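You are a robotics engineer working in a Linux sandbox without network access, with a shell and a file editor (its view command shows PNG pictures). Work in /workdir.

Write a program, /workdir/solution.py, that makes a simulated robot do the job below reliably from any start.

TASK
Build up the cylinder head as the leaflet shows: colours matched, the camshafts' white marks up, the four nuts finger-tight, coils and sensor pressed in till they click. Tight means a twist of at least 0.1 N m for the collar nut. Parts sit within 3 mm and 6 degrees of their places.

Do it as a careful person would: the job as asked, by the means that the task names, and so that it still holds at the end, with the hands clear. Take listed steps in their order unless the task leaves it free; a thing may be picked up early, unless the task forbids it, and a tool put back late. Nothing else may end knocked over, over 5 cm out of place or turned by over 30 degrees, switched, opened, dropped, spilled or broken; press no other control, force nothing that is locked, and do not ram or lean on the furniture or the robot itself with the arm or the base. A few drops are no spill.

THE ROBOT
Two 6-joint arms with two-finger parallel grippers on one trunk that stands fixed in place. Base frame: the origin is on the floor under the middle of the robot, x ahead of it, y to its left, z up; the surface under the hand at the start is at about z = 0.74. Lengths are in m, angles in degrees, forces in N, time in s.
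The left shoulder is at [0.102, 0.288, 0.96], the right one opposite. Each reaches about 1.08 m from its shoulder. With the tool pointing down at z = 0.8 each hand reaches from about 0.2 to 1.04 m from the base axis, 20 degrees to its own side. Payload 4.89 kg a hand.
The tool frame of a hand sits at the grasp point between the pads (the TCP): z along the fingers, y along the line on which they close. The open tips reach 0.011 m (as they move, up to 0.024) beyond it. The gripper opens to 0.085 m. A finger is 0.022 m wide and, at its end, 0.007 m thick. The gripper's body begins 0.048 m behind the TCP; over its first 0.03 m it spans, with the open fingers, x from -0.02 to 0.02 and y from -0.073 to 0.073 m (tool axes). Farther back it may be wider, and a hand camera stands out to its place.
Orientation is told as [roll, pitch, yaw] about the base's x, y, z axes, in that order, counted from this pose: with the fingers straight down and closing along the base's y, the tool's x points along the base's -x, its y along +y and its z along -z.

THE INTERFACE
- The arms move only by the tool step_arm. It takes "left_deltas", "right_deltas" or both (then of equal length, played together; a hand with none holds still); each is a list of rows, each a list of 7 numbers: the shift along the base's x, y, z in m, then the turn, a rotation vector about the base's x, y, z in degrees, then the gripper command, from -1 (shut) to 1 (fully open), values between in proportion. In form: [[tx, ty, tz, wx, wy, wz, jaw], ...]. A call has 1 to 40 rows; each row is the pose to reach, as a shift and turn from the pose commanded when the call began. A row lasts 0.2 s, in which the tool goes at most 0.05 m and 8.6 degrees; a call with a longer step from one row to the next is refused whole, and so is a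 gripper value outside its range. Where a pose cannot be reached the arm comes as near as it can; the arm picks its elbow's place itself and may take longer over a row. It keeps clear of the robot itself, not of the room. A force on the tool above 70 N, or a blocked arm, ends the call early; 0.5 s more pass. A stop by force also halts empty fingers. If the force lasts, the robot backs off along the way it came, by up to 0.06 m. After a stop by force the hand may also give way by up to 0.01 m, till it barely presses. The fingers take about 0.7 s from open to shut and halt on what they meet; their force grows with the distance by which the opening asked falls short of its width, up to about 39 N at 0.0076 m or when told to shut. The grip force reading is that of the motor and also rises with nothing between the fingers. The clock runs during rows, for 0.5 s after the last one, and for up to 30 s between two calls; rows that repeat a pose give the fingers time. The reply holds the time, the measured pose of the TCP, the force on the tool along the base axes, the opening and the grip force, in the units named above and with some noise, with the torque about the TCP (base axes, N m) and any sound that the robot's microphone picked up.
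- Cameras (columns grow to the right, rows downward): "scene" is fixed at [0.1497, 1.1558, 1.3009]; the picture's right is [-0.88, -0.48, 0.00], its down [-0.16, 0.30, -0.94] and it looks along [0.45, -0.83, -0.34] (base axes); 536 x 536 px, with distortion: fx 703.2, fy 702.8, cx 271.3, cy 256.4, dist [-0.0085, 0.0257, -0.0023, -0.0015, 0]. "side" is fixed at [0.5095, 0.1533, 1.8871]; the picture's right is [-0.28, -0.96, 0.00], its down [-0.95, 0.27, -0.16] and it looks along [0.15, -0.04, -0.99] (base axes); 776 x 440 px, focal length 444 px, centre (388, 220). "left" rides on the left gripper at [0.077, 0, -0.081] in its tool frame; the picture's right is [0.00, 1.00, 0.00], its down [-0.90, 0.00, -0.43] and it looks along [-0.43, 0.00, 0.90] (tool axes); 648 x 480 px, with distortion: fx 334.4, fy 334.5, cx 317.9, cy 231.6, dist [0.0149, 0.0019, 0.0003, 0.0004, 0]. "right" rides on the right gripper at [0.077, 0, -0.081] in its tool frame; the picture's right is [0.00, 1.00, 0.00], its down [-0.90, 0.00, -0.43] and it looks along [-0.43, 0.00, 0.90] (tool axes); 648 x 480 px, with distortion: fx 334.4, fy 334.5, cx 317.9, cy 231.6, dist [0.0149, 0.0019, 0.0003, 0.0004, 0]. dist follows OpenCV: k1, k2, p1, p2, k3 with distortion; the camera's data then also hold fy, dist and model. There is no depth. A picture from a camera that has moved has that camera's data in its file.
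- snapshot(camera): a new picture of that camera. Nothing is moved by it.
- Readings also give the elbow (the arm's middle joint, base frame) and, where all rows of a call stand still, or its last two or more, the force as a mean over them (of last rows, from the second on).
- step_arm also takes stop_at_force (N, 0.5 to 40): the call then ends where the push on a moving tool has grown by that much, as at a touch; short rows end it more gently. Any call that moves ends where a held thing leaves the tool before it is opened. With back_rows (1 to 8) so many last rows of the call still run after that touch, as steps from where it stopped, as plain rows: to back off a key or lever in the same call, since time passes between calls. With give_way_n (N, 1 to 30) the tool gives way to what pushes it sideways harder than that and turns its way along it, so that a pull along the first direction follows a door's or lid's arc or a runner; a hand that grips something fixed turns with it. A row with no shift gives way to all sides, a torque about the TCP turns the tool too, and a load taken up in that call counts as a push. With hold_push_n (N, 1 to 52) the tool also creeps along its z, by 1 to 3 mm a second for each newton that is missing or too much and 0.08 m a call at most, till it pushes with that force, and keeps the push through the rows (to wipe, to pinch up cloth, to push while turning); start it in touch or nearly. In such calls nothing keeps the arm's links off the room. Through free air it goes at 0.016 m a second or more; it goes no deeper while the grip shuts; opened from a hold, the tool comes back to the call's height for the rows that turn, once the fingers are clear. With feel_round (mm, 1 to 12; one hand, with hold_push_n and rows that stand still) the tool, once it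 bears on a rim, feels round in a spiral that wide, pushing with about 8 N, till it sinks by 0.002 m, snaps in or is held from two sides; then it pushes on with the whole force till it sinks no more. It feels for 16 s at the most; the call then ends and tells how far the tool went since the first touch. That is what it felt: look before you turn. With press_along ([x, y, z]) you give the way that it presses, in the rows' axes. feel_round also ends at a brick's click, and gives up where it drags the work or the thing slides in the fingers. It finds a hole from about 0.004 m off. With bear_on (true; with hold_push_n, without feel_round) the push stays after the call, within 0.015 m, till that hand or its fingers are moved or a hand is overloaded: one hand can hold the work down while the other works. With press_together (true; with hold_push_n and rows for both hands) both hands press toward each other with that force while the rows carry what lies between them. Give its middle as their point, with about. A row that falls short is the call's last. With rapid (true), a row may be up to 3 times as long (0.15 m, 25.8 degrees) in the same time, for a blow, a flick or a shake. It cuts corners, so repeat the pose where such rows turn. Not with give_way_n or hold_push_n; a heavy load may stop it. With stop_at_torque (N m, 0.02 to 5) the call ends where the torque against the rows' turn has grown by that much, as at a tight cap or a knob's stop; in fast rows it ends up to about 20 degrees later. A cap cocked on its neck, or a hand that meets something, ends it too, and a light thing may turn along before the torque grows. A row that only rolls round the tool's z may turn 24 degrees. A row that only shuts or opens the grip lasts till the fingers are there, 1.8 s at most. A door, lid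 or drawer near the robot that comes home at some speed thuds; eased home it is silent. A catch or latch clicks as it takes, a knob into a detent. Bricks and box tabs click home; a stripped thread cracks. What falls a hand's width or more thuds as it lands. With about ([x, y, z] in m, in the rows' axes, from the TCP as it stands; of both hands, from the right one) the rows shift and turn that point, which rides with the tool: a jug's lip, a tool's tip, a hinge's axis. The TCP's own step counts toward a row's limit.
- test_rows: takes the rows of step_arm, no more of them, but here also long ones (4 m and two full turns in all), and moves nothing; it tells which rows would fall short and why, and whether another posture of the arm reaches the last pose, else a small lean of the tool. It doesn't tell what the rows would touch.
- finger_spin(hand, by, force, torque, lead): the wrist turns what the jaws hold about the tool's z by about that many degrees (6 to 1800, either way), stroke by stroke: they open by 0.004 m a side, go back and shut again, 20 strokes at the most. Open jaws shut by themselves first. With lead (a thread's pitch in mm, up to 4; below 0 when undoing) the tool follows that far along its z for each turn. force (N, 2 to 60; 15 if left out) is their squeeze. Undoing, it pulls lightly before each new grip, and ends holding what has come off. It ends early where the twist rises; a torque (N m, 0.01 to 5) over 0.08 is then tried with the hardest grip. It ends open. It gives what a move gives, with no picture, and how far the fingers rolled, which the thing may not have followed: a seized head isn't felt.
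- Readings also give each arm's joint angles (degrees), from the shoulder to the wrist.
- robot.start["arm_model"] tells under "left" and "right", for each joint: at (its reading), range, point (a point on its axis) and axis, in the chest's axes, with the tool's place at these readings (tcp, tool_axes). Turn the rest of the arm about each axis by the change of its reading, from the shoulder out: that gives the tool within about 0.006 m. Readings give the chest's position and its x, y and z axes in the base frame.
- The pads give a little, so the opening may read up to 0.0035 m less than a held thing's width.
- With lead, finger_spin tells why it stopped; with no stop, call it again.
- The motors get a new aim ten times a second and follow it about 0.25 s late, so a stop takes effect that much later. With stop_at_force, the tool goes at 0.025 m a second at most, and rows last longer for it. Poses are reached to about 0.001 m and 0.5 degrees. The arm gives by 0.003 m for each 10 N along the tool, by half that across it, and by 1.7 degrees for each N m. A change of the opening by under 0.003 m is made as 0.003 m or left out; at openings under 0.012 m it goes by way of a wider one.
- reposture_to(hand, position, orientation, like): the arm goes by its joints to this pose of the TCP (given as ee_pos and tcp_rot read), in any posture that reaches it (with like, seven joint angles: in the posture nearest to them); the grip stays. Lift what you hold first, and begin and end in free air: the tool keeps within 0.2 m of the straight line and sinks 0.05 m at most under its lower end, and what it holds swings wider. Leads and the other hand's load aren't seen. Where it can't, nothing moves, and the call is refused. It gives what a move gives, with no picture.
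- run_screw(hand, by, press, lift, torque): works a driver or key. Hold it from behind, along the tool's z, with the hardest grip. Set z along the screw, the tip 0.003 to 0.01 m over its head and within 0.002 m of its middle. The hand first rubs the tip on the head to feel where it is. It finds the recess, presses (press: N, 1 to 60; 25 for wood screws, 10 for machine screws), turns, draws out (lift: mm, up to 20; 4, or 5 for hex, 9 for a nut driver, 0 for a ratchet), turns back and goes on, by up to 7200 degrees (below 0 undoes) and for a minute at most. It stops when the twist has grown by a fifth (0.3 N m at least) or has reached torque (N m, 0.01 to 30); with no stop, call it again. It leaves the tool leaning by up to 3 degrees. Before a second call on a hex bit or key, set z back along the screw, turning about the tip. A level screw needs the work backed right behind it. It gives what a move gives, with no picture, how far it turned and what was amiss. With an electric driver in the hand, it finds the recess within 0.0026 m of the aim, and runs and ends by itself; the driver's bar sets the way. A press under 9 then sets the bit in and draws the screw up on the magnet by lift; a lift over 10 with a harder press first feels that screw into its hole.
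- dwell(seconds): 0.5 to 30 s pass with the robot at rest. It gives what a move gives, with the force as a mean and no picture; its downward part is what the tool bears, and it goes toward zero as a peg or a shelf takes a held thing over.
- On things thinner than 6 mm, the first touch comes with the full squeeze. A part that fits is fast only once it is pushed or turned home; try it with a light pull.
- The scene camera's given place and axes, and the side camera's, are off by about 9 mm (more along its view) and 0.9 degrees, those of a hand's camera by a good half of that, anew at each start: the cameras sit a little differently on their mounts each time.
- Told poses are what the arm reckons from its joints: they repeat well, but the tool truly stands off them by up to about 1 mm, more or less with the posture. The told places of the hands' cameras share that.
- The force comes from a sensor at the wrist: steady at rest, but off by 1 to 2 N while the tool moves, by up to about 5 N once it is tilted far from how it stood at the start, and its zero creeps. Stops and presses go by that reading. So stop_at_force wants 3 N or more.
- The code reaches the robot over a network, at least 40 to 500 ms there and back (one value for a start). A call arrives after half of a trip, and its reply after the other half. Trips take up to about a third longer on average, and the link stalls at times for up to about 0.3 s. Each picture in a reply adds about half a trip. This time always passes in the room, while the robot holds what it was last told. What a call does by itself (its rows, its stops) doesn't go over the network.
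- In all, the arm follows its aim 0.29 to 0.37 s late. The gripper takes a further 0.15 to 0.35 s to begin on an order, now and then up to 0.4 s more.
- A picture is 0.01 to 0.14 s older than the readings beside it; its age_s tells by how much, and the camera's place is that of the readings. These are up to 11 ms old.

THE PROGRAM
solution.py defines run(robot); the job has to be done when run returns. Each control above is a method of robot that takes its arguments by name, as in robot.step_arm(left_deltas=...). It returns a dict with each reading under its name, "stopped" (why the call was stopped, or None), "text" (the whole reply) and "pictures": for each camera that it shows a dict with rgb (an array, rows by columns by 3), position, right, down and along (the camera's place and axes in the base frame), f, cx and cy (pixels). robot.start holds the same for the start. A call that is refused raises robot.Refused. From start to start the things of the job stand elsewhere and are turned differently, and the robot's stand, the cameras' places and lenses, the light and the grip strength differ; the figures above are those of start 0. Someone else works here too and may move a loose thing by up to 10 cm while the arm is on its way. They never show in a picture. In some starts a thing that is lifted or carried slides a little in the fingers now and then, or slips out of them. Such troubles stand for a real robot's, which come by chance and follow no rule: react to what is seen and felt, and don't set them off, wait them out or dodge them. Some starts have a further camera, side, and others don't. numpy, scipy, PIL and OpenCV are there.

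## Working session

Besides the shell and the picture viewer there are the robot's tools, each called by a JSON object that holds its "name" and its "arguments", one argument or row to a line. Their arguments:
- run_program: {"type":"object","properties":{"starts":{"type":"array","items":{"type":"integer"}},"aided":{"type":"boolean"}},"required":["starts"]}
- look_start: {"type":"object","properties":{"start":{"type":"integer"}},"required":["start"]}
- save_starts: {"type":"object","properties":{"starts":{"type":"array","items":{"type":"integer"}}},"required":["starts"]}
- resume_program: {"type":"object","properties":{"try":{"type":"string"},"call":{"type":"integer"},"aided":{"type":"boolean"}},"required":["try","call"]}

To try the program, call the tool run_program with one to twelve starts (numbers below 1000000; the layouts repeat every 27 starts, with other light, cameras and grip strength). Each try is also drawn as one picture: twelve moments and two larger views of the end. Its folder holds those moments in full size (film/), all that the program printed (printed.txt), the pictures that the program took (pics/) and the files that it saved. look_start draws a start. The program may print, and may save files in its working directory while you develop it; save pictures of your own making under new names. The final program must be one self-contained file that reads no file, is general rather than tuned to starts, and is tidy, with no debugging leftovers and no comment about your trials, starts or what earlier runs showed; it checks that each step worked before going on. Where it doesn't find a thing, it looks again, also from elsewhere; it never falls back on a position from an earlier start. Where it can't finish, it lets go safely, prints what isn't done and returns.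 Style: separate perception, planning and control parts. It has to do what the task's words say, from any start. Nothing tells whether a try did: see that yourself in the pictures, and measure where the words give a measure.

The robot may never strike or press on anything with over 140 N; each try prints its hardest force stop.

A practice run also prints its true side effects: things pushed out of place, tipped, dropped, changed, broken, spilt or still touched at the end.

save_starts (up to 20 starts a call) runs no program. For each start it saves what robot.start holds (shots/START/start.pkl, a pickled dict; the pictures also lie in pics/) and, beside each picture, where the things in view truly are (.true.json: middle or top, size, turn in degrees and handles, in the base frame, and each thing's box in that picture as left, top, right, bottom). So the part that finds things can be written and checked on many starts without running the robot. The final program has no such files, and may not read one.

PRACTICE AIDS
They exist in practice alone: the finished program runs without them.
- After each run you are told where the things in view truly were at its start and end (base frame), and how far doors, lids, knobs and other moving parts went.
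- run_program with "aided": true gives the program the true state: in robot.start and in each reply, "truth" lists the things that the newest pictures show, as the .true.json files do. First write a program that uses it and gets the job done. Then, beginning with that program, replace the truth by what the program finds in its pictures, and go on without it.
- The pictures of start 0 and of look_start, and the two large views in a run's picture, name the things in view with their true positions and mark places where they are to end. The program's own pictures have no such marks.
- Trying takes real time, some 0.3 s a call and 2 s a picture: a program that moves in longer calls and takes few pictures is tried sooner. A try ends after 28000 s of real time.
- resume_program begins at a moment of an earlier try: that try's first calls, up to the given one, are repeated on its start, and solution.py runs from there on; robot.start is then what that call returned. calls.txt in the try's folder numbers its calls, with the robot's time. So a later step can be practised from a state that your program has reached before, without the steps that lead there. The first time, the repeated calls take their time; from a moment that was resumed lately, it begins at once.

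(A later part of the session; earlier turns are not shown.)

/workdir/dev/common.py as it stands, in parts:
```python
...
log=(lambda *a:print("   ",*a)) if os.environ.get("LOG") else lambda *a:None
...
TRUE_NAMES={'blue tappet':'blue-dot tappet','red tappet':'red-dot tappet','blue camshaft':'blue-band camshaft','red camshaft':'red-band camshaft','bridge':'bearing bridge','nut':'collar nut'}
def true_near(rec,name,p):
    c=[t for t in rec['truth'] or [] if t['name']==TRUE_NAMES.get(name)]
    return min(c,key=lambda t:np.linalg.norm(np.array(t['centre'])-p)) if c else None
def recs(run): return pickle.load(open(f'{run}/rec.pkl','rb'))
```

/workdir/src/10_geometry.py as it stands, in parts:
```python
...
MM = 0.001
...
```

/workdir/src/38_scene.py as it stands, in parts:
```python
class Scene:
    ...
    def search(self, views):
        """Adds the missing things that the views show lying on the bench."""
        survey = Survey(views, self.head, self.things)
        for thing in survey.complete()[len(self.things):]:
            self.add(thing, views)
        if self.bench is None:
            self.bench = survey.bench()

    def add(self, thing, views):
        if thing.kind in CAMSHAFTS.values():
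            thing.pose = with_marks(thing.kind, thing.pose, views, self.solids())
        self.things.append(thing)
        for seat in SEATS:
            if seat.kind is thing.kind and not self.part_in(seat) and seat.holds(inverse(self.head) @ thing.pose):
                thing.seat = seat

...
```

```bash
cd /workdir && cat src/15_solids.py; cat dev/common.py dev/t_plan.py dev/sum.py; ls; ls tries 2>/dev/null | tail
```

```text
class Solid:
    """A box or an upright cylinder in a frame of its own, with half sizes."""

    def __init__(self, frame, half, is_round):
        self.frame, self.half, self.is_round = frame, np.asarray(half, float), is_round
        self.radius = np.linalg.norm(self.half[1:] if is_round else self.half)

    @cached_property
    def bounds(self):
        extent = np.abs(self.frame[:3, :3]) @ self.half
        return np.array([self.frame[:3, 3] - extent, self.frame[:3, 3] + extent])

    def moved(self, T):
        return Solid(T @ self.frame, self.half, self.is_round)

    def local(self, points):
        return (points - self.frame[:3, 3]) @ self.frame[:3, :3]

    def distance(self, points):
        """Signed distance of points from the surface."""
        q = np.abs(self.local(points))
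        if self.is_round:
            q = np.stack([np.hypot(q[..., 0], q[..., 1]), q[..., 2]], -1) - self.half[1:]
        else:
            q = q - self.half
        return np.linalg.norm(np.maximum(q, 0.0), axis=-1) + np.minimum(q.max(-1), 0.0)

    def entry(self, eye, rays, grow=0.0):
        """How far along each ray from the eye the solid begins; infinite where it is missed."""
        o, half = self.local(eye), np.maximum(self.half + grow, 1e-6)
        d = rays @ self.frame[:3, :3]
        d = np.where(np.abs(d) < 1e-12, 1e-12, d)
        near, far = (-np.sign(d) * half - o) / d, (np.sign(d) * half - o) / d
        if self.is_round:
            a, b = dot(d[..., :2], d[..., :2]), d[..., :2] @ o[:2]
            square = b * b - a * (o[:2] @ o[:2] - half[0] ** 2)
            root = np.sqrt(np.maximum(square, 0.0))
            near = np.where(square > 0, np.maximum(near[..., 2], (-b - root) / a), np.inf)
            far = np.minimum(far[..., 2], (-b + root) / a)
        else:
            near, far = near.max(-1), far.min(-1)
        return np.where((near < far) & (far > 0), near, np.inf)

    def corners(self, grow=0.0):
        """Points whose hull is the solid."""
        angles = np.radians(np.arange(0, 360, 22.5) if self.is_round else np.arange(45, 360, 90))
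        ring = np.stack([np.cos(angles), np.sin(angles)], -1) * (1.0 if self.is_round else np.sqrt(2))
        return place(self.frame, np.array([(x, y, z) for x, y in ring for z in (-1, 1)]) * (self.half + grow))

    def skin(self, step):
        """Points spread over the surface."""
        def marks(half):
            return np.linspace(-half, half, int(np.ceil(2 * half / step)) + 1)
        if self.is_round:
            around = np.linspace(0, 2 * np.pi, max(8, int(2 * np.pi * self.half[0] / step)), endpoint=False)
            points = [(self.half[0] * np.cos(a), self.half[0] * np.sin(a), z) for a in around for z in marks(self.half[2])]
            points += [(0, 0, -self.half[2]), (0, 0, self.half[2])]
        else:
            points = np.stack(np.meshgrid(*map(marks, self.half)), -1).reshape(-1, 3)
            points = points[(np.abs(points) > self.half - 1e-9).any(1)]
        return place(self.frame, points)


def box(x, y, z):
    """A box between limits in mm."""
    limits = np.array([x, y, z], float) * MM
    return Solid(pose(limits.mean(1)), np.abs(limits[:, 1] - limits[:, 0]) / 2, False)


def bar(a, b, half_x, half_y=None):
    """A cylinder, or with two half widths a box, from point a to point b, in mm."""
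    a, b = np.array(a, float) * MM, np.array(b, float) * MM
    half = [half_x * MM, (half_y or half_x) * MM, np.linalg.norm(b - a) / 2]
    return Solid(pose((a + b) / 2, swing(EZ, unit(b - a))), half, half_y is None)


def rod(radius, z0, z1, x=0.0, y=0.0):
    """An upright cylinder, in mm."""
    return bar((x, y, z0), (x, y, z1), radius)


def moved(solids, T):
    return [solid.moved(T) for solid in solids]


def hidden(eye, points, solids, grow=0.0):
    """Which points the solids hide from the eye."""
    rays = points - eye
    result = np.zeros(points.shape[:-1], bool)
    if len(solids) and result.size:
        middle = rays.reshape(-1, 3).mean(0)
        centres = np.array([solid.frame[:3, 3] for solid in solids]) - eye
        share = (np.array([solid.radius for solid in solids]) + 2 * abs(grow)) / np.linalg.norm(centres, axis=1)
        cones = np.where(share < 1, np.degrees(np.arcsin(np.minimum(share, 1))), 180)
        for i in np.flatnonzero(angle_between(centres, middle) - cones < angle_between(rays, middle).max()):
            result |= solids[i].entry(eye, rays, grow) < 1.0
    return result


class Relief:
    """The height of the solids' tops over a level grid between two corners."""

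    def __init__(self, solids, low, high, cell, grow=0.0):
        self.low, self.cell = low[:2], cell
        self.heights = np.zeros(np.ceil((high - low)[:2] / cell).astype(int) + 1)
        for solid in solids:
            first, last = self.cells(solid.bounds + [[-grow - cell], [grow + cell]]).T
            x, y = np.meshgrid(np.arange(first[0], first[1] + 1), np.arange(last[0], last[1] + 1), indexing="ij")
            eye = solid.frame[:3, 3] * [1, 1, 0] + 500 * EZ
            rays = np.stack([self.low[0] + x * cell, self.low[1] + y * cell, 0 * x], -1) - eye
            self.heights[x, y] = np.maximum(self.heights[x, y], eye[2] * (1 - solid.entry(eye, rays, grow)))

    def cells(self, points):
        return np.clip(np.round((points[..., :2] - self.low) / self.cell), 0, np.array(self.heights.shape) - 1).astype(int)

    def under(self, points):
        cells = self.cells(points)
        return self.heights[cells[..., 0], cells[..., 1]]

    def bearing(self, places, shape):
        """How high a shape, given as points, rests with its origin over each of these places."""
        shape = shape[np.argsort(shape[:, 2])]
        steps = np.round(shape[:, :2] / self.cell).astype(int)
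        steps, lowest = np.unique(steps, axis=0, return_index=True)
        rim = np.abs(steps).max()
        padded = np.pad(self.heights, rim, mode="edge")
        strides = np.array([padded.shape[1], 1])
        cells, result = (self.cells(places) + rim) @ strides, np.full(places.shape[:-1], -np.inf)
        for step, height in zip(steps @ strides, shape[lowest, 2]):
            np.maximum(result, padded.take(cells + step) - height, out=result)
        return result


import pickle,glob,sys,os,time,json
exec(''.join(open(f).read() for f in sorted(glob.glob('/workdir/src/*.py'))))
log=(lambda *a:print("   ",*a)) if os.environ.get("LOG") else lambda *a:None
np.set_printoptions(precision=2,suppress=True,linewidth=200)
def sheet(ims,cols,out):
    h=max(i.shape[0] for i in ims); w=max(i.shape[1] for i in ims)
    ims=[cv2.copyMakeBorder(np.ascontiguousarray(i),0,h-i.shape[0],0,w-i.shape[1],cv2.BORDER_CONSTANT) for i in ims]
    while len(ims)%cols: ims.append(np.zeros_like(ims[0]))
    cv2.imwrite(out,np.vstack([np.hstack(ims[i:i+cols]) for i in range(0,len(ims),cols)])[...,::-1])
def ortho(view,T,xr,yr,res=0.25,grid=10,gain=1.0):
    xs=np.arange(xr[0],xr[1]+1e-6,res); ys=np.arange(yr[1],yr[0]-1e-6,-res)
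    P=np.stack(list(np.meshgrid(xs,ys))+[np.zeros((len(ys),len(xs)))],-1)*MM
    px=view.project(place(T,P)).astype(np.float32)
    im=np.clip(cv2.remap(view.raw,px,None,cv2.INTER_CUBIC)*gain,0,255).astype(np.uint8)
    if grid:
        o=im.copy()
        for x in np.arange(np.ceil(xr[0]/grid)*grid,xr[1],grid):
            u=int(round((x-xr[0])/res)); cv2.line(o,(u,0),(u,im.shape[0]),(255,255,0),1); cv2.putText(im,f'{x:.0f}',(u+2,10),0,0.35,(0,255,255))
        for y in np.arange(np.ceil(yr[0]/grid)*grid,yr[1],grid):
            v=int(round((yr[1]-y)/res)); cv2.line(o,(0,v),(im.shape[1],v),(255,255,0),1); cv2.putText(im,f'{y:.0f}',(2,v-2),0,0.35,(0,255,255))
        im=cv2.addWeighted(im,0.7,o,0.3,0)
    return im
def overlay(view,items,sc=3,pad=15,crop=True,others=(),gain=1.0):
    im=cv2.resize(np.clip(view.raw*gain,0,255).astype(np.uint8),None,fx=sc,fy=sc,interpolation=cv2.INTER_CUBIC); allp=[]
    for model,T in items:
        m=Match(view,model,T,2,others); px=view.project(place(T,m.points)); e=m.errors(T); allp.append(px)
        for p,ee,w in zip(px,e,m.weights):
            cv2.circle(im,tuple(np.round(((p+0.5)*sc-0.5)*16).astype(int)),16,(0,255,0) if abs(ee)<0.8 and w>0.3 else (255,0,255),-1,cv2.LINE_AA,4)
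    if crop and len(np.vstack(allp)):
        a=np.vstack(allp); lo=np.maximum(a.min(0)-pad,0).astype(int)*sc; hi=(a.max(0)+pad).astype(int)*sc
        im=im[lo[1]:hi[1],lo[0]:hi[0]]
    return im
def fit_dims(views,builder,dims,pose_of,spread,dspread=3.0,reaches=(5,4,3,2,2),others=(),fixed=()):
    names=[k for k in dims if k not in fixed]; dims=dict(dims); x=np.zeros(len(spread)); n=len(x); tot=np.zeros(len(names))
    for reach in reaches:
        M=builder(**dims); T=pose_of(x); data=[]
        for v in views:
            eye=place(inverse(T),v.eye); P=outline_points(M.outlines,eye)[0]
            m=Match(v,M,T,reach,others)
            if not len(m.points): continue
            idx=np.array([np.argmin(np.linalg.norm(P-q,axis=1)) for q in m.points]); J=[]
            for k in names:
                for eps in(1e-4,-1e-4):
                    Q=outline_points(builder(**{**dims,k:dims[k]+eps}).outlines,eye)[0]
                    if len(Q)==len(P): break
                J.append((Q-P)[idx]/eps if len(Q)==len(P) else 0*P[idx])
            data.append((m,np.array(J)))
        def res(y):
            T=pose_of(y[:n])
            return np.concatenate([dot(m.view.project(place(T,m.points+np.tensordot(y[n:],J,1)))-m.edges,m.normals) for m,J in data])
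        y,sd=robust_solve(res,np.concatenate([m.weights for m,J in data]),np.r_[spread,[dspread]*len(names)],np.r_[x,np.zeros(len(names))],0.45*reach)
        x=y[:n]
        for k,dv in zip(names,y[n:]): dims[k]+=dv
    print({k:round(float(v),2) for k,v in dims.items()},'x',x,'px',np.median(np.abs(res(y))).round(2))
    return dims,pose_of(x)
def load0(pattern,run='runs/004_start0'):
    c=pickle.load(open('dev/cal1.pkl','rb')); out=[]
    fing=[box((-12,12),(s*42,s*60),(-60,12)) for s in(-1,1)]
    for f in sorted(glob.glob(f'{run}/{pattern}.pkl')):
        p=pickle.load(open(f,'rb')); F=c['frames'].get(f,camera_frame(p)@c['corr'][p['cam']])
        if f in c['frames']: F=c['H']['left']@inverse(c['H'][p['cam']])@F
        out.append(View(p,F,screens=moved(fing,pose(p['p'],p['R'])))); out[-1].pic=p
    return out,shifted(c['H']['left'],[0,0,0.0005])
def sweep(views,T,xr,yr,zs):
    o=[]
    for z in zs:
        ims=[]
        for v in views:
            g=cv2.cvtColor(ortho(v,T@pose([0,0,z*MM]),xr,yr,0.5,0),cv2.COLOR_RGB2GRAY).astype(np.float32)
            g=np.log(g+10); m=np.hypot(cv2.Sobel(g,-1,1,0),cv2.Sobel(g,-1,0,1)); ims.append(np.minimum(m,0.8))
        o.append(np.mean(np.mean(ims,0)**3))
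    return zs[int(np.argmax(o))],np.array(o)
def run_views(run,cal=None,idx=None):
    rec=pickle.load(open(f'{run}/rec.pkl','rb')); files=[f for f in sorted(glob.glob(f'{run}/pics/*.png'),key=lambda f:int(os.path.basename(f).split('_')[0])) if '/000_' not in f]; out=[]
    for i,(r,f) in enumerate(zip(rec,files)):
        if idx is not None and i not in idx: continue
        p=json.load(open(f[:-4]+'.json')); p['rgb']=cv2.imread(f)[...,::-1].copy()
        mount,gains=(cal[r['side']][0],cal[r['side']][2]) if cal and r['side'] in cal else (r['mount'],r['gains'])
        t,l,_=hand_solids(r['opening']); v=View(p,r['tool']@mount,gains,moved(t+l,r['tool'])); v.tool=r['tool']; v.side=r['side']; v.index=i; v.rec=r; out.append(v)
    return out
def truth(n):
    d={}
    for f in glob.glob(f'/workdir/shots/{n}/pics/*.true.json'):
        for t in json.load(open(f))['things']: d[(t['name'],tuple(t['centre']))]=t
    return list(d.values())
def surveys():
    for run in sorted(glob.glob('runs/00[56]_*'),key=lambda r:int(r.split('start')[1])):
        cal=pickle.load(open(f'{run}/cal.pkl','rb')); n=int(run.split('start')[1])
        H=list(cal.values())[-1][1].copy(); H[:3,3]=np.mean([c[1][:3,3] for c in cal.values()],0)
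        yield n,run_views(run,cal),H
def draw(view,things,sc=1):
    im=cv2.resize(view.raw,None,fx=sc,fy=sc,interpolation=cv2.INTER_CUBIC)
    for t in things:
        for s in t.solids:
            P=s.corners()
            if ((P-view.eye)@view.frame[:3,2]).min()<0.03: continue
            cv2.polylines(im,[cv2.convexHull(np.int32(np.round(((view.project(P)+0.5)*sc-0.5)*16)))],True,(255,255,0),1,cv2.LINE_AA,4)
    return im
KINDS={k.name:k for k in PARTS+[LEAFLET,BLOCK,CRADLE]}
class FakeRobot:
    def __init__(s,n): s.start=pickle.load(open(f'/workdir/shots/{n}/start.pkl','rb'))
def world(n):
    H,things,bench=pickle.load(open('dev/worlds.pkl','rb'))[n]; sc=Scene(H); sc.bench=bench; sc.things=[Thing(KINDS[k],T) for k,T in things]
    r=FakeRobot(n); return sc,[Arm(r,s) for s in('left','right')]
def state(f):
    st=pickle.load(open(f,'rb')); sc=Scene(st['head']); sc.bench=st['bench']; seats={s.name:s for s in SEATS}
    for k,T,s in st['things']: sc.things.append(Thing(KINDS[k],T)); sc.things[-1].seat=seats.get(s)
    class R: start=st['start']
    arms=[Arm(R,s) for s in('left','right')]
    for a in arms: a.__dict__.update(st['arms'][a.side])
    return sc,arms
TRUE_NAMES={'blue tappet':'blue-dot tappet','red tappet':'red-dot tappet','blue camshaft':'blue-band camshaft','red camshaft':'red-band camshaft','bridge':'bearing bridge','nut':'collar nut'}
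def true_near(rec,name,p):
    c=[t for t in rec['truth'] or [] if t['name']==TRUE_NAMES.get(name)]
    return min(c,key=lambda t:np.linalg.norm(np.array(t['centre'])-p)) if c else None
def recs(run): return pickle.load(open(f'{run}/rec.pkl','rb'))
exec(open('dev/common.py').read())
def topdown(sc,th,R=0.16,px=320,title=''):
    im=np.full((px,px,3),255,np.uint8); c=th.middle
    f=lambda P:np.int32(np.stack([px/2-(P[:,1]-c[1])/R*px/2,px/2-(P[:,0]-c[0])/R*px/2],-1))
    for s in sc.solids():
        cv2.polylines(im,[cv2.convexHull(f(s.corners()))],True,(0,0,0),1)
    for s in th.solids: cv2.fillConvexPoly(im,cv2.convexHull(f(s.corners())),(255,0,0))
    cv2.putText(im,title,(3,14),0,0.45,(0,0,255)); return im
for n in map(int,sys.argv[1:]):
    sc,arms=world(n); out=[]; t0=time.time()
    job=Job.__new__(Job); job.scene,job.arms,job.active=sc,arms,None
    for seat in SEATS:
        if not sc.loose(seat.kind): continue
        txt=''
        for k in range(5):
            th,m=job.next_part(seat)
            if m is None:
                txt+='NONE'
                cv2.imwrite(f'pics/none_{n:02d}_{seat.name.replace(" ","")}.png',topdown(sc,th,title=f'{n} {seat.name} {(th.middle*1000).round()}')[...,::-1])
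                pickle.dump((sc.head,[(t.kind.name,t.pose,t.seat and t.seat.name) for t in sc.things],sc.bench,sc.things.index(th),n),open(f'/tmp/none_{n:02d}_{seat.name.replace(" ","")}.pkl','wb'))
                sc.things.remove(th); break
            final=th.kind is seat.kind and np.linalg.norm(m.goal[:3,3]-(sc.head@seat.pose)[:3,3])<1e-3; th.pose=m.goal
            txt+=('' if th.kind is seat.kind else f'[{th.kind.name}]')+f"{m.arm.side[0]}{m.cost:.1f}({angle_between(m.take[:3,2],-EZ):.0f}>{angle_between((m.goal@m.hold)[:3,2],-EZ):.0f})"
            if final: th.seat=seat; break
            txt+='+'
        if '+' in txt or 'NONE' in txt or m.cost>3.5: out.append(seat.name[0]+seat.name.split()[-1][0]+':'+txt)
    print(n,round(time.time()-t0),' '.join(out),flush=True)
# usage: sum.py [-v] RUN... : the troubles of runs, compactly
import sys,glob,re
verbose='-v' in sys.argv; args=[a for a in sys.argv[1:] if a!='-v']
for run in sorted(sum((glob.glob(f'runs/{a}*') for a in args),[]),key=lambda r:(r[5:8],int(r.split('start')[1]))):
    L=open(run+'/log.txt').read().split('\n'); print('=====',run[5:],'layout',int(run.split('start')[1])%27)
    seat=''; shown=''; out=[]; seen={}
    for l in L:
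        m=re.search(r'STATE before (.*) call',l)
        if m: seat=m.group(1)
        c=re.match(r'\[ *(\d+) ',l); c=c.group(1) if c else ''; t=l[l.find(']')+1:].strip()
        t=re.sub(r'\s+',' ',re.sub(r'(\d{2,})\.\d+',r'\1',t)).replace('[ ','[').replace(' ]',']')
        if t.startswith('. '):
            if not re.search(r'left the|slip|thud|REFUSED|fell|crack|passed its limit|blocked',l) or 'snap' in l: continue
            t=re.sub(r'; the commanded.*','',t[t.find(' w '):])[:130]
        elif not re.search(r'TROUBLE|DROP|MISSED|SLID|FOUND|CANDID|GAVE|TRUE UP|FELT|Error|Trouble|real time|found|spun|final False|ODD|DRAG',l): continue
        if not verbose and re.search('CANDID|not where it had|DROPPED|ODD',t): continue
        if not verbose and seen.get((seat,re.sub(r'[-\d. ]+','',t)),0)>=3: continue
        if seat!=shown: out.append('\n #'+seat+':'); shown=seat
        for k in ('blue ','red ','tappet ','camshaft ','bridge ','coil ','sensor '): t=t.replace(k,'') if k in seat+' ' and not t.startswith('FOUND') else t
        key=re.sub(r'[-\d. ]+','',t)
        if not verbose and out and seen.get((seat,key),0)>=3: continue
        seen[seat,key]=seen.get((seat,key),0)+1
        out.append(f' <{c}> '+t[:130].replace('the twist at the wrist rose to the torque asked for','twist'))
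    print(''.join(out))
__pycache__
build.sh
dev
pics
runs
shots
solution.py
src
start0
summ.py
```

```bash
cd /workdir && cat dev/ed.py dev/t_none.py dev/t_held.py; ls runs | tail -30; grep -h "FOUND" runs/015*/log.txt | wc -l; python3 dev/sum.py 015_start3 | cut -c1-3500
```

```text
def sub(f,a,b,n=1):
    f='/workdir/src/'+f if '/' not in f else f
    s=open(f).read(); assert s.count(a)>=1,(f,a); open(f,'w').write(s.replace(a,b) if n==0 else s.replace(a,b,n))
def cut(f,start,end,new):
    f='/workdir/src/'+f if '/' not in f else f
    s=open(f).read(); i=s.index(start); j=s.index(end,i+1) if end else len(s); open(f,'w').write(s[:i]+new+s[j:])
exec(open('dev/common.py').read())
for f in sorted(glob.glob('/tmp/none_*.pkl')):
    H,things,bench,i,n=pickle.load(open(f,'rb')); sc,arms=world(n); sc.things=[Thing(KINDS[k],T) for k,T,s in things]; th=sc.things[i]; t0=time.time()
    if n not in (10,14,15): continue
    print(f,'local',place(inverse(H),th.middle)*1000,'head',H[:3,3],heading(H[:3,0]))
    for a in arms:
        obs=surroundings(sc,arms,a,th); c=Choices(a,th.kind,th.pose,obs,True); h=c.handling
        r=[(h.costs[s]+c[s][0],s) for s in range(len(h.costs))]; b=min(r)
        P=(th.pose@h.spins[:,None]@h.holds).reshape(-1,4,4); P=P[angle_between(P[:,:3,2],-EZ)<66]; j,sp,_=a.kinematics.solve(P); ok=a.planner.reaches(P)
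        print(' ',a.side,'best',round(b[0],1),'n',len(P),'reach',ok.sum(),'spare',sp.max().round(3),'free',(a.planner.clearance(P[ok],hand_body(round(h.widths[0]+.009,3)),obs)>0).sum() if ok.any() else 0, 'free w/o arm',(a.planner.clearance(P[ok],hand_body(round(h.widths[0]+.009,3)),sc.obstacles(th))>0).sum() if ok.any() else 0,'free w/o walls',(a.planner.clearance(P[ok],hand_body(round(h.widths[0]+.009,3)),sc.obstacles(th)[:1]+sc.solids(th))>0).sum() if ok.any() else 0)
exec(open('dev/common.py').read())
msgs=[]; log=lambda *a:msgs.append(' '.join(map(str,a)))
for run in sys.argv[1:]:
    run='runs/'+run; R=recs(run); idx=[i for i,r in enumerate(R) if r['held']]; n=0
    for v in run_views(run,idx=idx[:45]):
        r=v.rec; kind=KINDS[r['held']]; T0=r['tool']@inverse(r['hold']); msgs.clear(); h=held_pose(kind,r['hold'],v); n+=1
        t=true_near(r,r['held'],place(T0,kind.middle)); T1=r['tool']@inverse(h) if h is not None else T0
        mid=[0,0,0.0075] if kind in CAMSHAFTS.values() else kind.middle
        e0,e1=((place(T,mid)-t['centre'])*1000 if t else np.zeros(3) for T in(T0,T1))
        if len(msgs)>1 or h is None or np.linalg.norm(e1)>1.8: print(run[-2:],v.index,r['held'],'prior',e0.round(1),'fit',e1.round(1) if h is not None else None,'tilt',t and t['tilt'],round(angle_between(T0[:3,2],EZ)),round(angle_between(T1[:3,2],EZ)),msgs[0][msgs[0].find('q'):].replace('  ',' '),len(msgs)>1)
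    print(n)
006_start7
006_start8
007_start0
008_start0
009_start0
010_start0
011_start0
012_start11
012_start12
012_start18
012_start5
012_start6
012_start9
013_start19
013_start20
013_start21
013_start22
013_start23
013_start24
013_start26
014_start28
014_start29
014_start30
014_start31
014_start32
014_start33
015_start1
015_start2
015_start3
015_start5
394
===== 015_start3 layout 3
 <42> found all head [765 -125 805] [array([-0.01, 0.18, -0.66]), array([0.01, -0.18, 0.66])]
 #blue tappet 3: <83> SLID [2.72 -0.14 -3.71] [0.33 0.98 -0.] 0.75 45 22 <89> FELT ROUND [-1.95 -4.3 10] [0.9 0.1 1.4] <92> SLID [-0.62 0.01 -0.6] [0.51 -10 0.04] 0.72 49 23 <97> FELT ROUND [-1.1 -2.07 3.94] [2.3 -1.7 4.8]
 #red tappet 1: <128> FOUND red tappet [639 30 751] [-0. -0.01 1.] None <141> FOUND red tappet [639 30 751] [0.01 -0. 1.] None <154> FOUND red tappet [639 30 751] [-0.01 -0.01 1.] None
 #red tappet 2: <310> FOUND red tappet [639 30 751] [-0. -0.02 1.] None <323> FOUND red tappet [639 30 751] [0.02 0. 1.] None <336> FOUND red tappet [639 30 751] [0.01 0. 1.] None
 #red tappet 3: <492> FOUND red tappet [639 30 751] [-0.01 -0. 1.] None <505> FOUND red tappet [639 30 751] [0. -0. 1.] None <518> FOUND red tappet [639 30 751] [0. -0.02 1.] None
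 #red tappet 4: <674> FOUND red tappet [639 30 751] [-0.01 -0.01 1.] None <687> FOUND red tappet [639 30 751] [-0. -0.02 1.] None <700> FOUND red tappet [639 30 751] [-0.01 -0.02 1.] None
 #blue camshaft: <2314> == left cost 0.7 final False lean 1 5 to [1. 0. 0.08] <2323> FORCED DROP at height 22 <2334> FOUND blue camshaft [715 132 759] [0.7 0.71 0.08] None <2339> == left cost 4.7 final False lean 14 19 to [0.64 0.76 0.08] <2355> == left cost 2.3 final False lean 29 17 to [1. 0. 0.08]
 #red camshaft: <2398> FORCED DROP at height 105 <2410> FOUND red camshaft [724 48 793] [-0.9 -0.05 0.44] None <2414> == left cost 7.6 final False lean 48 35 to [-0.17 -0.98 0.08] <2429> == left cost 8.8 final False lean 27 50 to [-0.17 -0.98 0.08] <2454> FOUND red camshaft [702 144 758] [0.29 -0.95 0.08] None <2458> == left cost 4.9 final False lean 25 21 to [0.9 -0.42 0.08] <2473> == right cost 6.1 final False lean 24 29 to [0.9 -0.42 0.08] <2500> FOUND red camshaft [728 141 759] [-0.99 -0.11 0.08] None <2504> TROUBLE a can't be taken <2508> TROUBLE a can't be taken <2512> TROUBLE a can't be taken <2528> GAVE UP the could not be fitted: a can't be taken
 #bridge 1: <2540> FORCED DROP at height 114 <2553> FOUND bridge [886 -80 748] [-0.01 -0. 1.] None
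 #bridge 2: <2572> == 2 right cost 5.2 final False lean 15 12 to [0. 0. 1.] <2579> SLID [-6.04 0.32 4.27] [0.55 0.03 1.11] 0.73 74 36 <2589> TROUBLE a has moved <2598>  w 27 0.0 heard: thud <2600> FORCED DROP at height 129 <2611> FOUND bridge [770 -291 749] [-1. 0. -0.01] None <2615> == 2 right cost 7.8 final False lean 50 40 to [0. -1. 0.] <2622> SLID [4.58 0.03 8.23] [-0.06 12 0.29] 0.73 32 15 <2624> SLID [1.03 -0.04 5.91] [-0.21 0.95 0.06] 0.83 31 18 <2634> == 2 right cost 4.8 final False lean 65 24 to [0. 0. 1.] <2647> FOUND bridge [583 -32 748] [1. 0. -0.02] None <2672> MISSED None 0.0 0.02 <2697> FOUND bridge [825 -117 809] [0.98 -0.04 0.2] None <2798> TROUBLE a has moved <2804> MISSED None 0.0 0.02 <2893> TROUBLE a can't be found <2915> TROUBLE a had to be looked for <3082> TROUBLE a can't be found <3082> GAVE UP the 2 could not be fitted: a can't be found
 #red camshaft: <3143> GAVE UP the could not be fitted: a can't be taken
 #bridge 2: <3164> TROUBLE a had to be looked for <3179> FOUND red tappet [639 30 751] [-0.01 -0.01 1.] None <3194> FOUND red tappet [639 30 751] [-0.01 -0. 1.] None <3209> FOUND red tappet [639 30 751] [0.01 -0.01 1.] None <3417> TROUBLE a can't be found <3487> TROUBLE a had to be looked for <3550> TROUBLE a can't be taken <3644> TROUBLE a has moved <3650> MISSED None 0.01 0.02
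 #red camshaft: <3777> FOUND red tappet [638 -167 751] [-0. -0. 1.] None <3830> GAVE UP the could not be fitted: a can't be taken
 #bridge 2: <3892> TROUBLE a can't be taken <3896> TROUBLE a can't be taken <3940> GAVE UP the 2 could not be fitted: a can't be taken
 #red camshaft: <3961> FOUND red tappet [638 -167 751] [0. -0.01 1.] None <3999> FOUND bridge [697 -135 815] [-0.97 0. 0.23] None
 #nut 1: <4052> FORCED DROP nut at height 118 <4079> FOUND nut [884 126 742] [-0.97 0.07 0.23] None <4097> spun 2329 twist 2195
 #nut 2: <4110> FORCED DROP nut at height 64 <4121> FOUND nut [633 -62 746] [0. 0.01 1.] None
 #nut 3: <4149> FORCED DROP nut at height 11 <4160> FOUND nut [782 -361 746] [0.01 -0. 1.] None
 #nut 4: <4179> TROUBLE a nut can't be taken <4183> TROUBLE a nut can't be taken <4187> TROUBLE a nut can't be taken <4231> GAVE UP the nut 4 could not be fitted: a nut can't be taken
 #coil 1: <4254> == 1 right cost 2.0 final False lean 15 15 to [-1. -0. 0.06] <4263> FORCED DROP at height 11 <4274> FOUND coil [685 -432 753] [1. -0. 0.06] None <4276> == 1 right cost 4.8 final False lean 2 3 to [1. 0. 0.06] <4282>  w 0.0 36 stopped in row 13 (right hand): the held thing left the tool <4293> FOUND coil [635 -311 753] [1. -0. 0.06] None
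 #coil 2: <4318> == 2 right cost 1.8 final False lean 15 3 to [-1. -0. 0.06] <4320> TROUBLE a has moved <4322> == 2 right cost 1.7 final False lean 15 3 to [-1. -0. 0.06] <4331> FORCED DROP at height 11 <4342> FOUND coil [678 -481 753] [1. -0. 0.06] None <4345> == 2 right cost 1.5 final False lean 1 3 to [-1. -0. 0.06]
 #red camshaft: <4386> == right cost 7.1 final False lean 17 35 to [-0.17 -0.98 0.08] <4395> FORCED DROP at height 31 <4410> == right cost 4.3 final False lean 34 34 to [1. 0. 0.08] <4439> FOUND red tappet [639 30 751] [-0.01 0.02 1.] None
 #nut 4: <4724> TROUBLE a nut can't be found <4818> FOUND nut [851 215 755] [0.43 0.12 -0.9] None <4818> TROUBLE a nut had to be looked for <4876> FOUND nut [655 -337 761] [1. 0. 0.05] None <4900> FOUND nut [665 -332 736] [0.97 0.05 -0.23] None <4936> GAVE UP the nut 4 could not be fitted: a nut can't be taken <5200> TROUBLE a nut had to be looked for <5271> == nut 4 right cost 11 final False lean 40 55 to [0.42 0. 0.91] <5302> == nut 4 right cost 9.5 final False lean 41 55 to [0.42 0. 0.91] <5351> GAVE UP the nut 4 could not be fitted: a nut can't be taken <5356> real time 17774 cpu 6628
```

```bash
cd /workdir && awk '/^\[24(1[0-9]|[2-9][0-9]) /' runs/015_start3/log.txt | sed -E 's/ +/ /g' | grep -v "^\[[0-9]* [0-9.]*\] \. [lr] " | cut -c1-170 | head -70
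```

```text
[2410 6432.8] . look left 1078
[2410 6432.8] track red camshaft 2 0.69 359 [-0.2 0.73 0.42 -0.58 -0.08 -0.21]
[2410 6432.8] FOUND red camshaft [724.17 48.16 793.93] [-0.9 -0.05 0.44] None
[2410 6432.8] TROUBLE a red camshaft was not where it had been
[2412 6446.4] . look left 1079
[2414 6449.5] . look left 1080
[2414 6449.5] track red camshaft 2 0.67 381 [ 0.35 0.46 0.79 -0.09 0.03 0.02]
[2414 6449.5] inspected red camshaft [724.52 48.62 794.72] [-0.89 -0.06 0.44]
[2414 6449.5] == red camshaft left cost 7.6 final False lean 48 35 to [-0.17 -0.98 0.08]
[2416 6462.5] . look left 1081
[2416 6462.5] track red camshaft 1 0.71 115 [-0. 0.29 -0.34 1.38 0.44 0.11]
[2416 6462.5] track red camshaft 3 0.67 500 [ 0.07 -0.28 0.19 -1.27 -0.42 -0.17]
[2416 6462.5] last look [ 0.08 0.01 -0.14]
[2421 6479.6] . look left 1082
[2421 6479.6] in hand [ 0.14 0.16 0.81 -0.01 -0.29 0.23] q 0.53 103 29
[2427 6500.2] . look left 1083
[2429 6503.3] . look left 1084
[2429 6503.3] track red camshaft 2 0.58 354 [ 0.39 -0.81 -0.11 1. 1.77 -0.38]
[2429 6503.3] inspected red camshaft [976. 23.55 758.68] [-0.54 -0.84 0.08]
[2429 6503.3] == red camshaft left cost 8.8 final False lean 27 50 to [-0.17 -0.98 0.08]
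[2431 6516.5] . look left 1085
[2431 6516.5] track red camshaft 1 0.54 133 [-0.14 -0.08 0.14 0.01 -0.13 0.35]
[2431 6516.5] track red camshaft 3 0.56 491 [ 0.06 0.06 -0.09 0.03 0.19 -0.29]
[2431 6516.5] last look [-0.07 -0.03 0.05]
[2436 6530.4] . look left 1086
[2436 6530.4] in hand [-0.2 0.2 0.26 -0.01 -0.71 0.12] q 0.58 101 34
[2442 6549.6] . look left 1087
[2444 6552.9] . look left 1088
[2444 6552.9] track red camshaft 2 0.31 389 [ 2.01 0.01 0.66 0.89 -5.04 -0.01]
[2446 6556.0] . look left 1089
[2448 6559.2] . look left 1090
[2450 6562.4] . look left 1091
[2450 6562.4] CANDIDATE red camshaft [702.57 144.22 758.48] [0.99 0.08 0.08] 0.56
[2452 6574.8] . look left 1092
[2454 6579.4] . look left 1093
[2454 6579.4] track red camshaft 2 0.58 377 [ 0.38 -0.05 0.15 -0.28 0.01 0.18]
[2454 6579.4] FOUND red camshaft [702.82 144.17 758.78] [ 0.29 -0.95 0.08] None
[2454 6579.4] TROUBLE a red camshaft was not where it had been
[2456 6591.6] . look left 1094
[2458 6594.7] . look left 1095
[2458 6594.7] track red camshaft 2 0.58 394 [-0.2 -0.02 -0.98 0.13 -2.84 -0.22]
[2458 6594.7] inspected red camshaft [702.62 144.15 757.81] [ 0.33 -0.94 0.08]
[2458 6594.7] == red camshaft left cost 4.9 final False lean 25 21 to [ 0.9 -0.42 0.08]
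[2460 6606.9] . look left 1096
[2460 6606.9] track red camshaft 1 0.55 145 [-0.53 0.15 0.72 -0.19 -0.03 0.15]
[2460 6606.9] track red camshaft 3 0.52 544 [ 0.28 -0.18 0.23 -0.31 -3.47 -0.38]
[2460 6606.9] last look [-0.24 -0.03 0.99]
[2465 6620.6] . look left 1097
[2465 6620.6] in hand [ 0.06 0.11 0.05 0. -0.52 -0.16] q 0.47 87 20
[2471 6638.0] . look left 1098
[2473 6641.2] . look left 1099
[2473 6641.2] track red camshaft 2 0.52 341 [ 0.94 -1.03 -0.4 0.01 0.28 -0.64]
[2473 6641.2] inspected red camshaft [976.59 22.97 758.27] [ 0.84 -0.54 0.08]
[2473 6641.2] == red camshaft right cost 6.1 final False lean 24 29 to [ 0.9 -0.42 0.08]
[2476 6665.2] . look right 1100
[2476 6665.2] track red camshaft 1 0.45 147 [-1.32 -0.54 1.74 0.29 1.31 0.22]
[2476 6665.2] track red camshaft 3 0.48 493 [ 0.91 0.66 -1.23 0.52 -0.72 0.07]
[2476 6665.2] last look [-0.39 0.11 0.5 ]
[2481 6678.8] . look right 1101
[2481 6678.8] in hand [-0.6 0.08 0.29 0.1 0.15 0.38] q 0.46 96 20
[2488 6701.8] . look left 1102
[2490 6704.9] . look left 1103
[2490 6704.9] track red camshaft 2 0.06 370 [ 0.35 -1.59 3.51 -0.97 -0.23 0.74]
[2492 6708.1] . look left 1104
[2494 6711.3] . look left 1105
[2496 6714.5] . look left 1106
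[2496 6714.5] CANDIDATE red camshaft [728.24 141.64 759.06] [-1. -0. 0.08] 0.6
[2498 6727.5] . look left 1107
```

```bash
cd /workdir && python3 dev/pics.py 015_start3 3 1 1083 1084 1094 1098 1102 1103 2>&1 | tail -3; cat dev/pics.py
```

```text
# usage: pics.py RUN cols scale idx... : pictures of a run by look index, with known things drawn (suffix d), cropped (idx@x0,y0,x1,y1)
exec(open('dev/common.py').read())
run,cols,sc=glob.glob('runs/'+sys.argv[1])[0],int(sys.argv[2]),float(sys.argv[3]); ims=[]
for a in sys.argv[4:]:
    a,*c=a.split('@'); v=run_views(run,idx=[int(a.rstrip('d'))])[0]
    im=draw(v,[Thing(KINDS[k],T) for k,T,s in v.rec['things']] if a.endswith('d') else [],max(sc,1))
    if c: x0,y0,x1,y1=(int(int(q)*max(sc,1)) for q in c[0].split(',')); im=im[y0:y1,x0:x1]
    im=np.ascontiguousarray(cv2.resize(im,None,fx=min(sc,1),fy=min(sc,1),interpolation=cv2.INTER_AREA)); cv2.putText(im,a,(3,14),0,0.5,(255,255,0)); ims.append(im)
sheet(ims,cols,'pics/a.png')
```

View /workdir/pics/a.png

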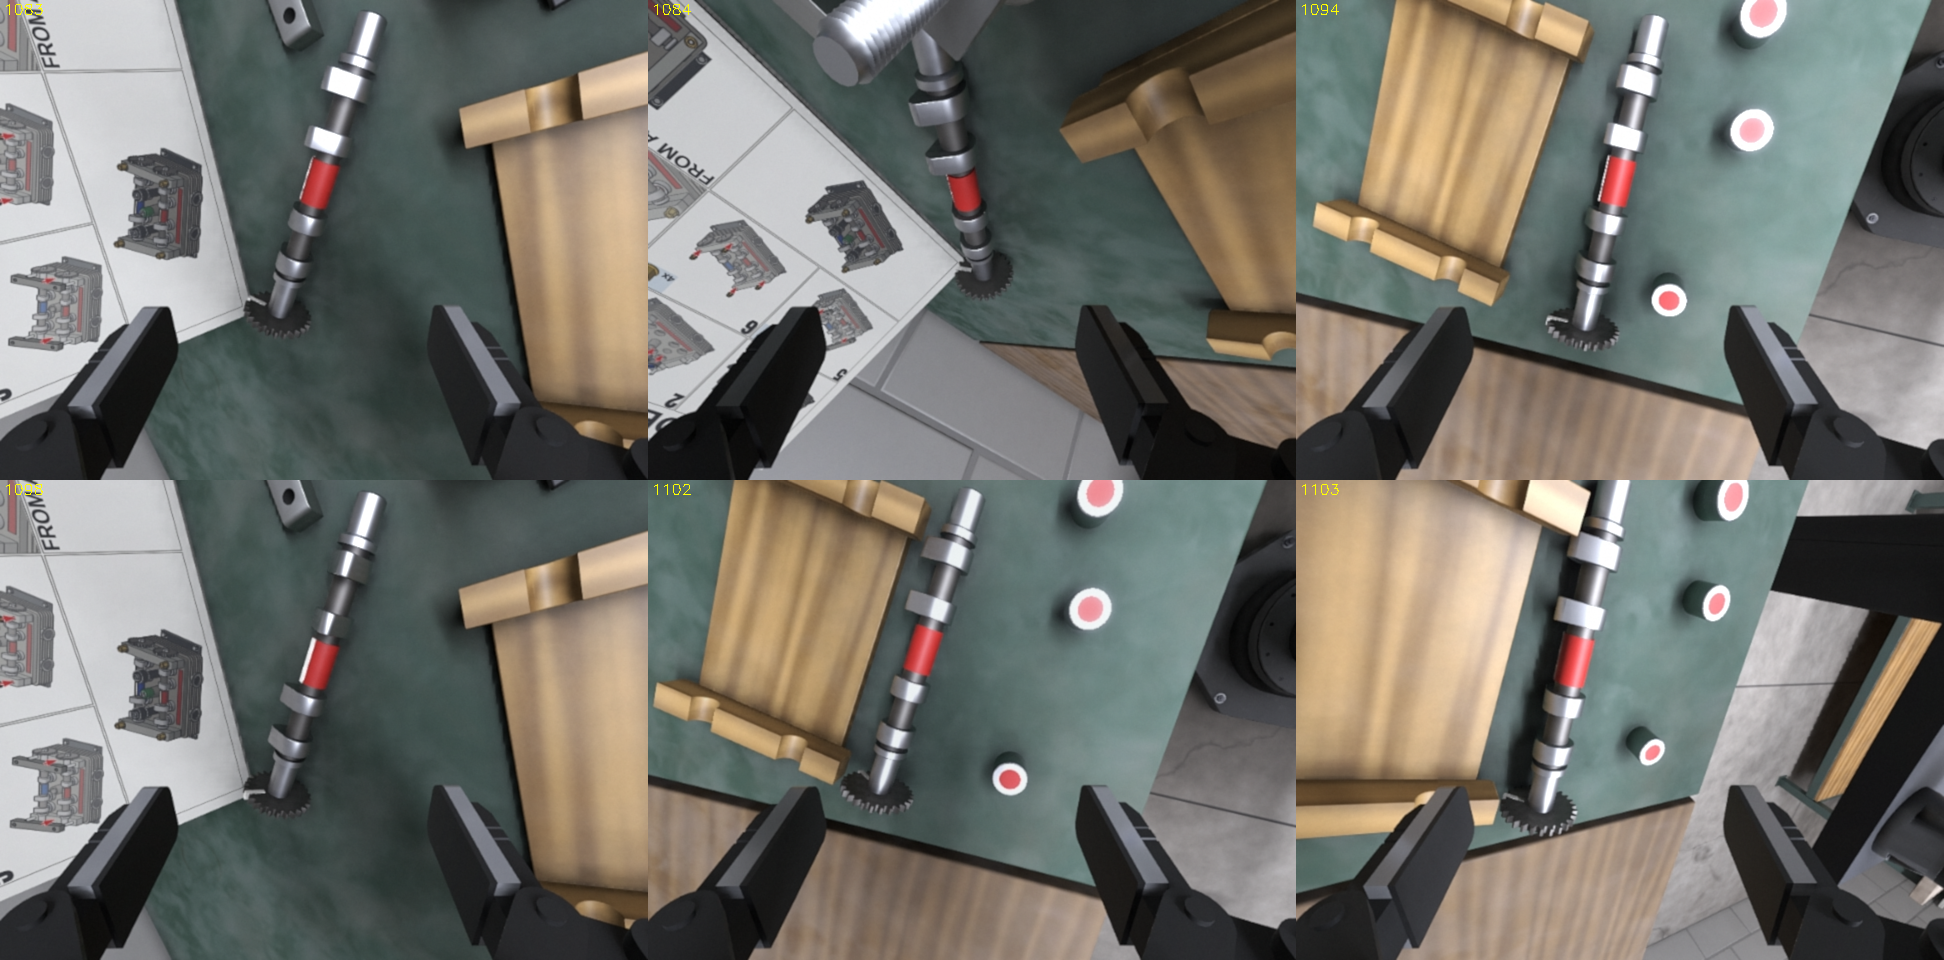

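```bash
cd /workdir && cat > dev/t_found.py <<'E'
exec(open('dev/common.py').read())
import re
for run in sorted(glob.glob('runs/'+sys.argv[1]+'*')):
    R=recs(run); L=open(run+'/log.txt').read().split('\n'); seen=set(); out=[]
    for i,l in enumerate(L):
        m=re.search(r'\] FOUND (.*?) \[(.*?)\] \[(.*?)\]',l)
        if not m: continue
        name=m.group(1); p=np.array(m.group(2).split(),float)*MM; key=(name,tuple((p*100).round()))
        if key in seen: continue
        seen.add(key)
        tr=next(x for x in L[i::-1] if ' track ' in x); look=int(next(x for x in L[i::-1] if '. look' in x).split()[-1]); cand=next(x for x in L[i::-1] if 'CANDIDATE' in x).split()[-1]
        q=re.search(r'track .*? (\d) ([\d.]+) (\d+)',tr); t=true_near(R[look],name,p); d=np.linalg.norm(np.array(t['centre'])-p)*1000 if t else -1
        out.append(f"{'*' if d>10 or (d<0 and name in TRUE_NAMES) else ''}{name.split()[-1][:3]}:{cand}/{q.group(2)}" + (f"({look},{d:.0f},{(p*1000).round()})" if d>10 or (d<0 and name in TRUE_NAMES) else ''))
    print(run,' '.join(out))
E
python3 dev/t_found.py 015
```

```text
runs/015_start1 tap:0.85/0.77 bri:0.82/0.9 bri:0.85/0.9 tap:0.85/0.74 sen:0.77/0.68 tap:0.85/0.78 tap:0.63/0.52 tap:0.84/0.77 tap:0.86/0.9 tap:0.85/0.7 tap:0.86/0.7 bri:0.88/0.91 tap:0.87/0.92 tap:0.75/0.5 cam:0.63/0.55 cam:0.6/0.56 nut:0.77/0.96 bri:0.82/0.91 bri:0.87/0.9 nut:0.62/0.74 nut:0.6/0.65 nut:0.58/0.49 nut:0.86/0.88 nut:0.63/0.84 nut:0.82/0.88 sen:0.75/0.81 coi:0.81/0.71 coi:0.8/0.62
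runs/015_start2 tap:0.69/0.86 bri:0.79/0.91 tap:0.6/0.63 tap:0.77/0.54 tap:0.73/0.56 tap:0.78/0.48 tap:0.82/0.8 tap:0.67/0.69 tap:0.72/0.74 tap:0.77/0.81 tap:0.75/0.86 cam:0.6/0.45 cam:0.59/0.54 cam:0.53/0.55 bri:0.8/0.82 bri:0.92/0.76 nut:0.88/0.92 nut:0.91/0.83 nut:0.59/0.58 nut:0.69/0.57 nut:0.8/0.8 nut:0.75/0.87 coi:0.75/0.7 cam:0.58/0.54
runs/015_start3 tap:0.85/0.89 cam:0.53/0.62 cam:0.58/0.69 cam:0.56/0.58 cam:0.6/0.47 bri:0.79/0.92 bri:0.85/0.73 bri:0.85/0.76 *bri:0.4/0.47(1177,106,[ 825. -118.  809.]) *bri:0.46/0.5(1191,220,[1008. -243.  758.]) *bri:0.59/0.66(1219,122,[ 696. -127.  799.]) *bri:0.51/0.52(1269,105,[ 822. -117.  809.]) *bri:0.47/0.48(1297,400,[ 807. -429.  781.]) *bri:0.41/0.48(1381,108,[ 710. -124.  812.]) *bri:0.47/0.47(1449,400,[ 805. -429.  780.]) *bri:0.5/0.49(1519,218,[ 763. -237.  757.]) *bri:0.49/0.63(1544,657,[ 746. -687.  755.]) *bri:0.47/0.46(1631,383,[634. 312. 743.]) tap:0.83/0.91 *bri:0.63/0.59(1691,451,[ 531. -405.  727.]) *bri:0.38/0.45(1744,123,[ 698. -135.  816.]) *nut:0.6/0.56(1776,325,[884. 127. 742.]) nut:0.81/0.94 nut:0.86/0.96 coi:0.79/0.73 coi:0.78/0.69 coi:0.82/0.72 cam:0.62/0.52 *nut:0.7/0.48(2043,271,[851. 215. 755.]) *nut:0.56/0.5(2069,202,[ 655. -338.  761.]) *nut:0.47/0.94(2081,200,[ 665. -332.  736.]) *nut:0.62/0.54(2209,93,[ 827. -107.  798.]) *nut:0.5/0.51(2225,217,[1020. -207.  768.]) *nut:0.47/0.56(2239,207,[1012. -220.  773.]) *nut:0.42/0.5(2254,248,[1068. -175.  837.]) *nut:0.56/0.49(2261,285,[1100. -140.  858.])
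runs/015_start5 tap:0.73/0.79 tap:0.85/0.77 tap:0.81/0.72 tap:0.82/0.87 cam:0.61/0.46 cam:0.59/0.49 bri:0.7/0.61 bri:0.79/0.88 bri:0.67/0.69 bri:0.68/0.67 bri:0.64/0.66 bri:0.7/0.69 *nut:0.6/0.56(594,88,[853. 131. 777.]) nut:0.61/0.67 nut:0.81/0.92 nut:0.83/0.92 nut:0.78/0.9 nut:0.76/0.96 sen:0.75/0.8 coi:0.63/0.57 *nut:0.78/0.46(896,100,[869. 139. 738.])
```

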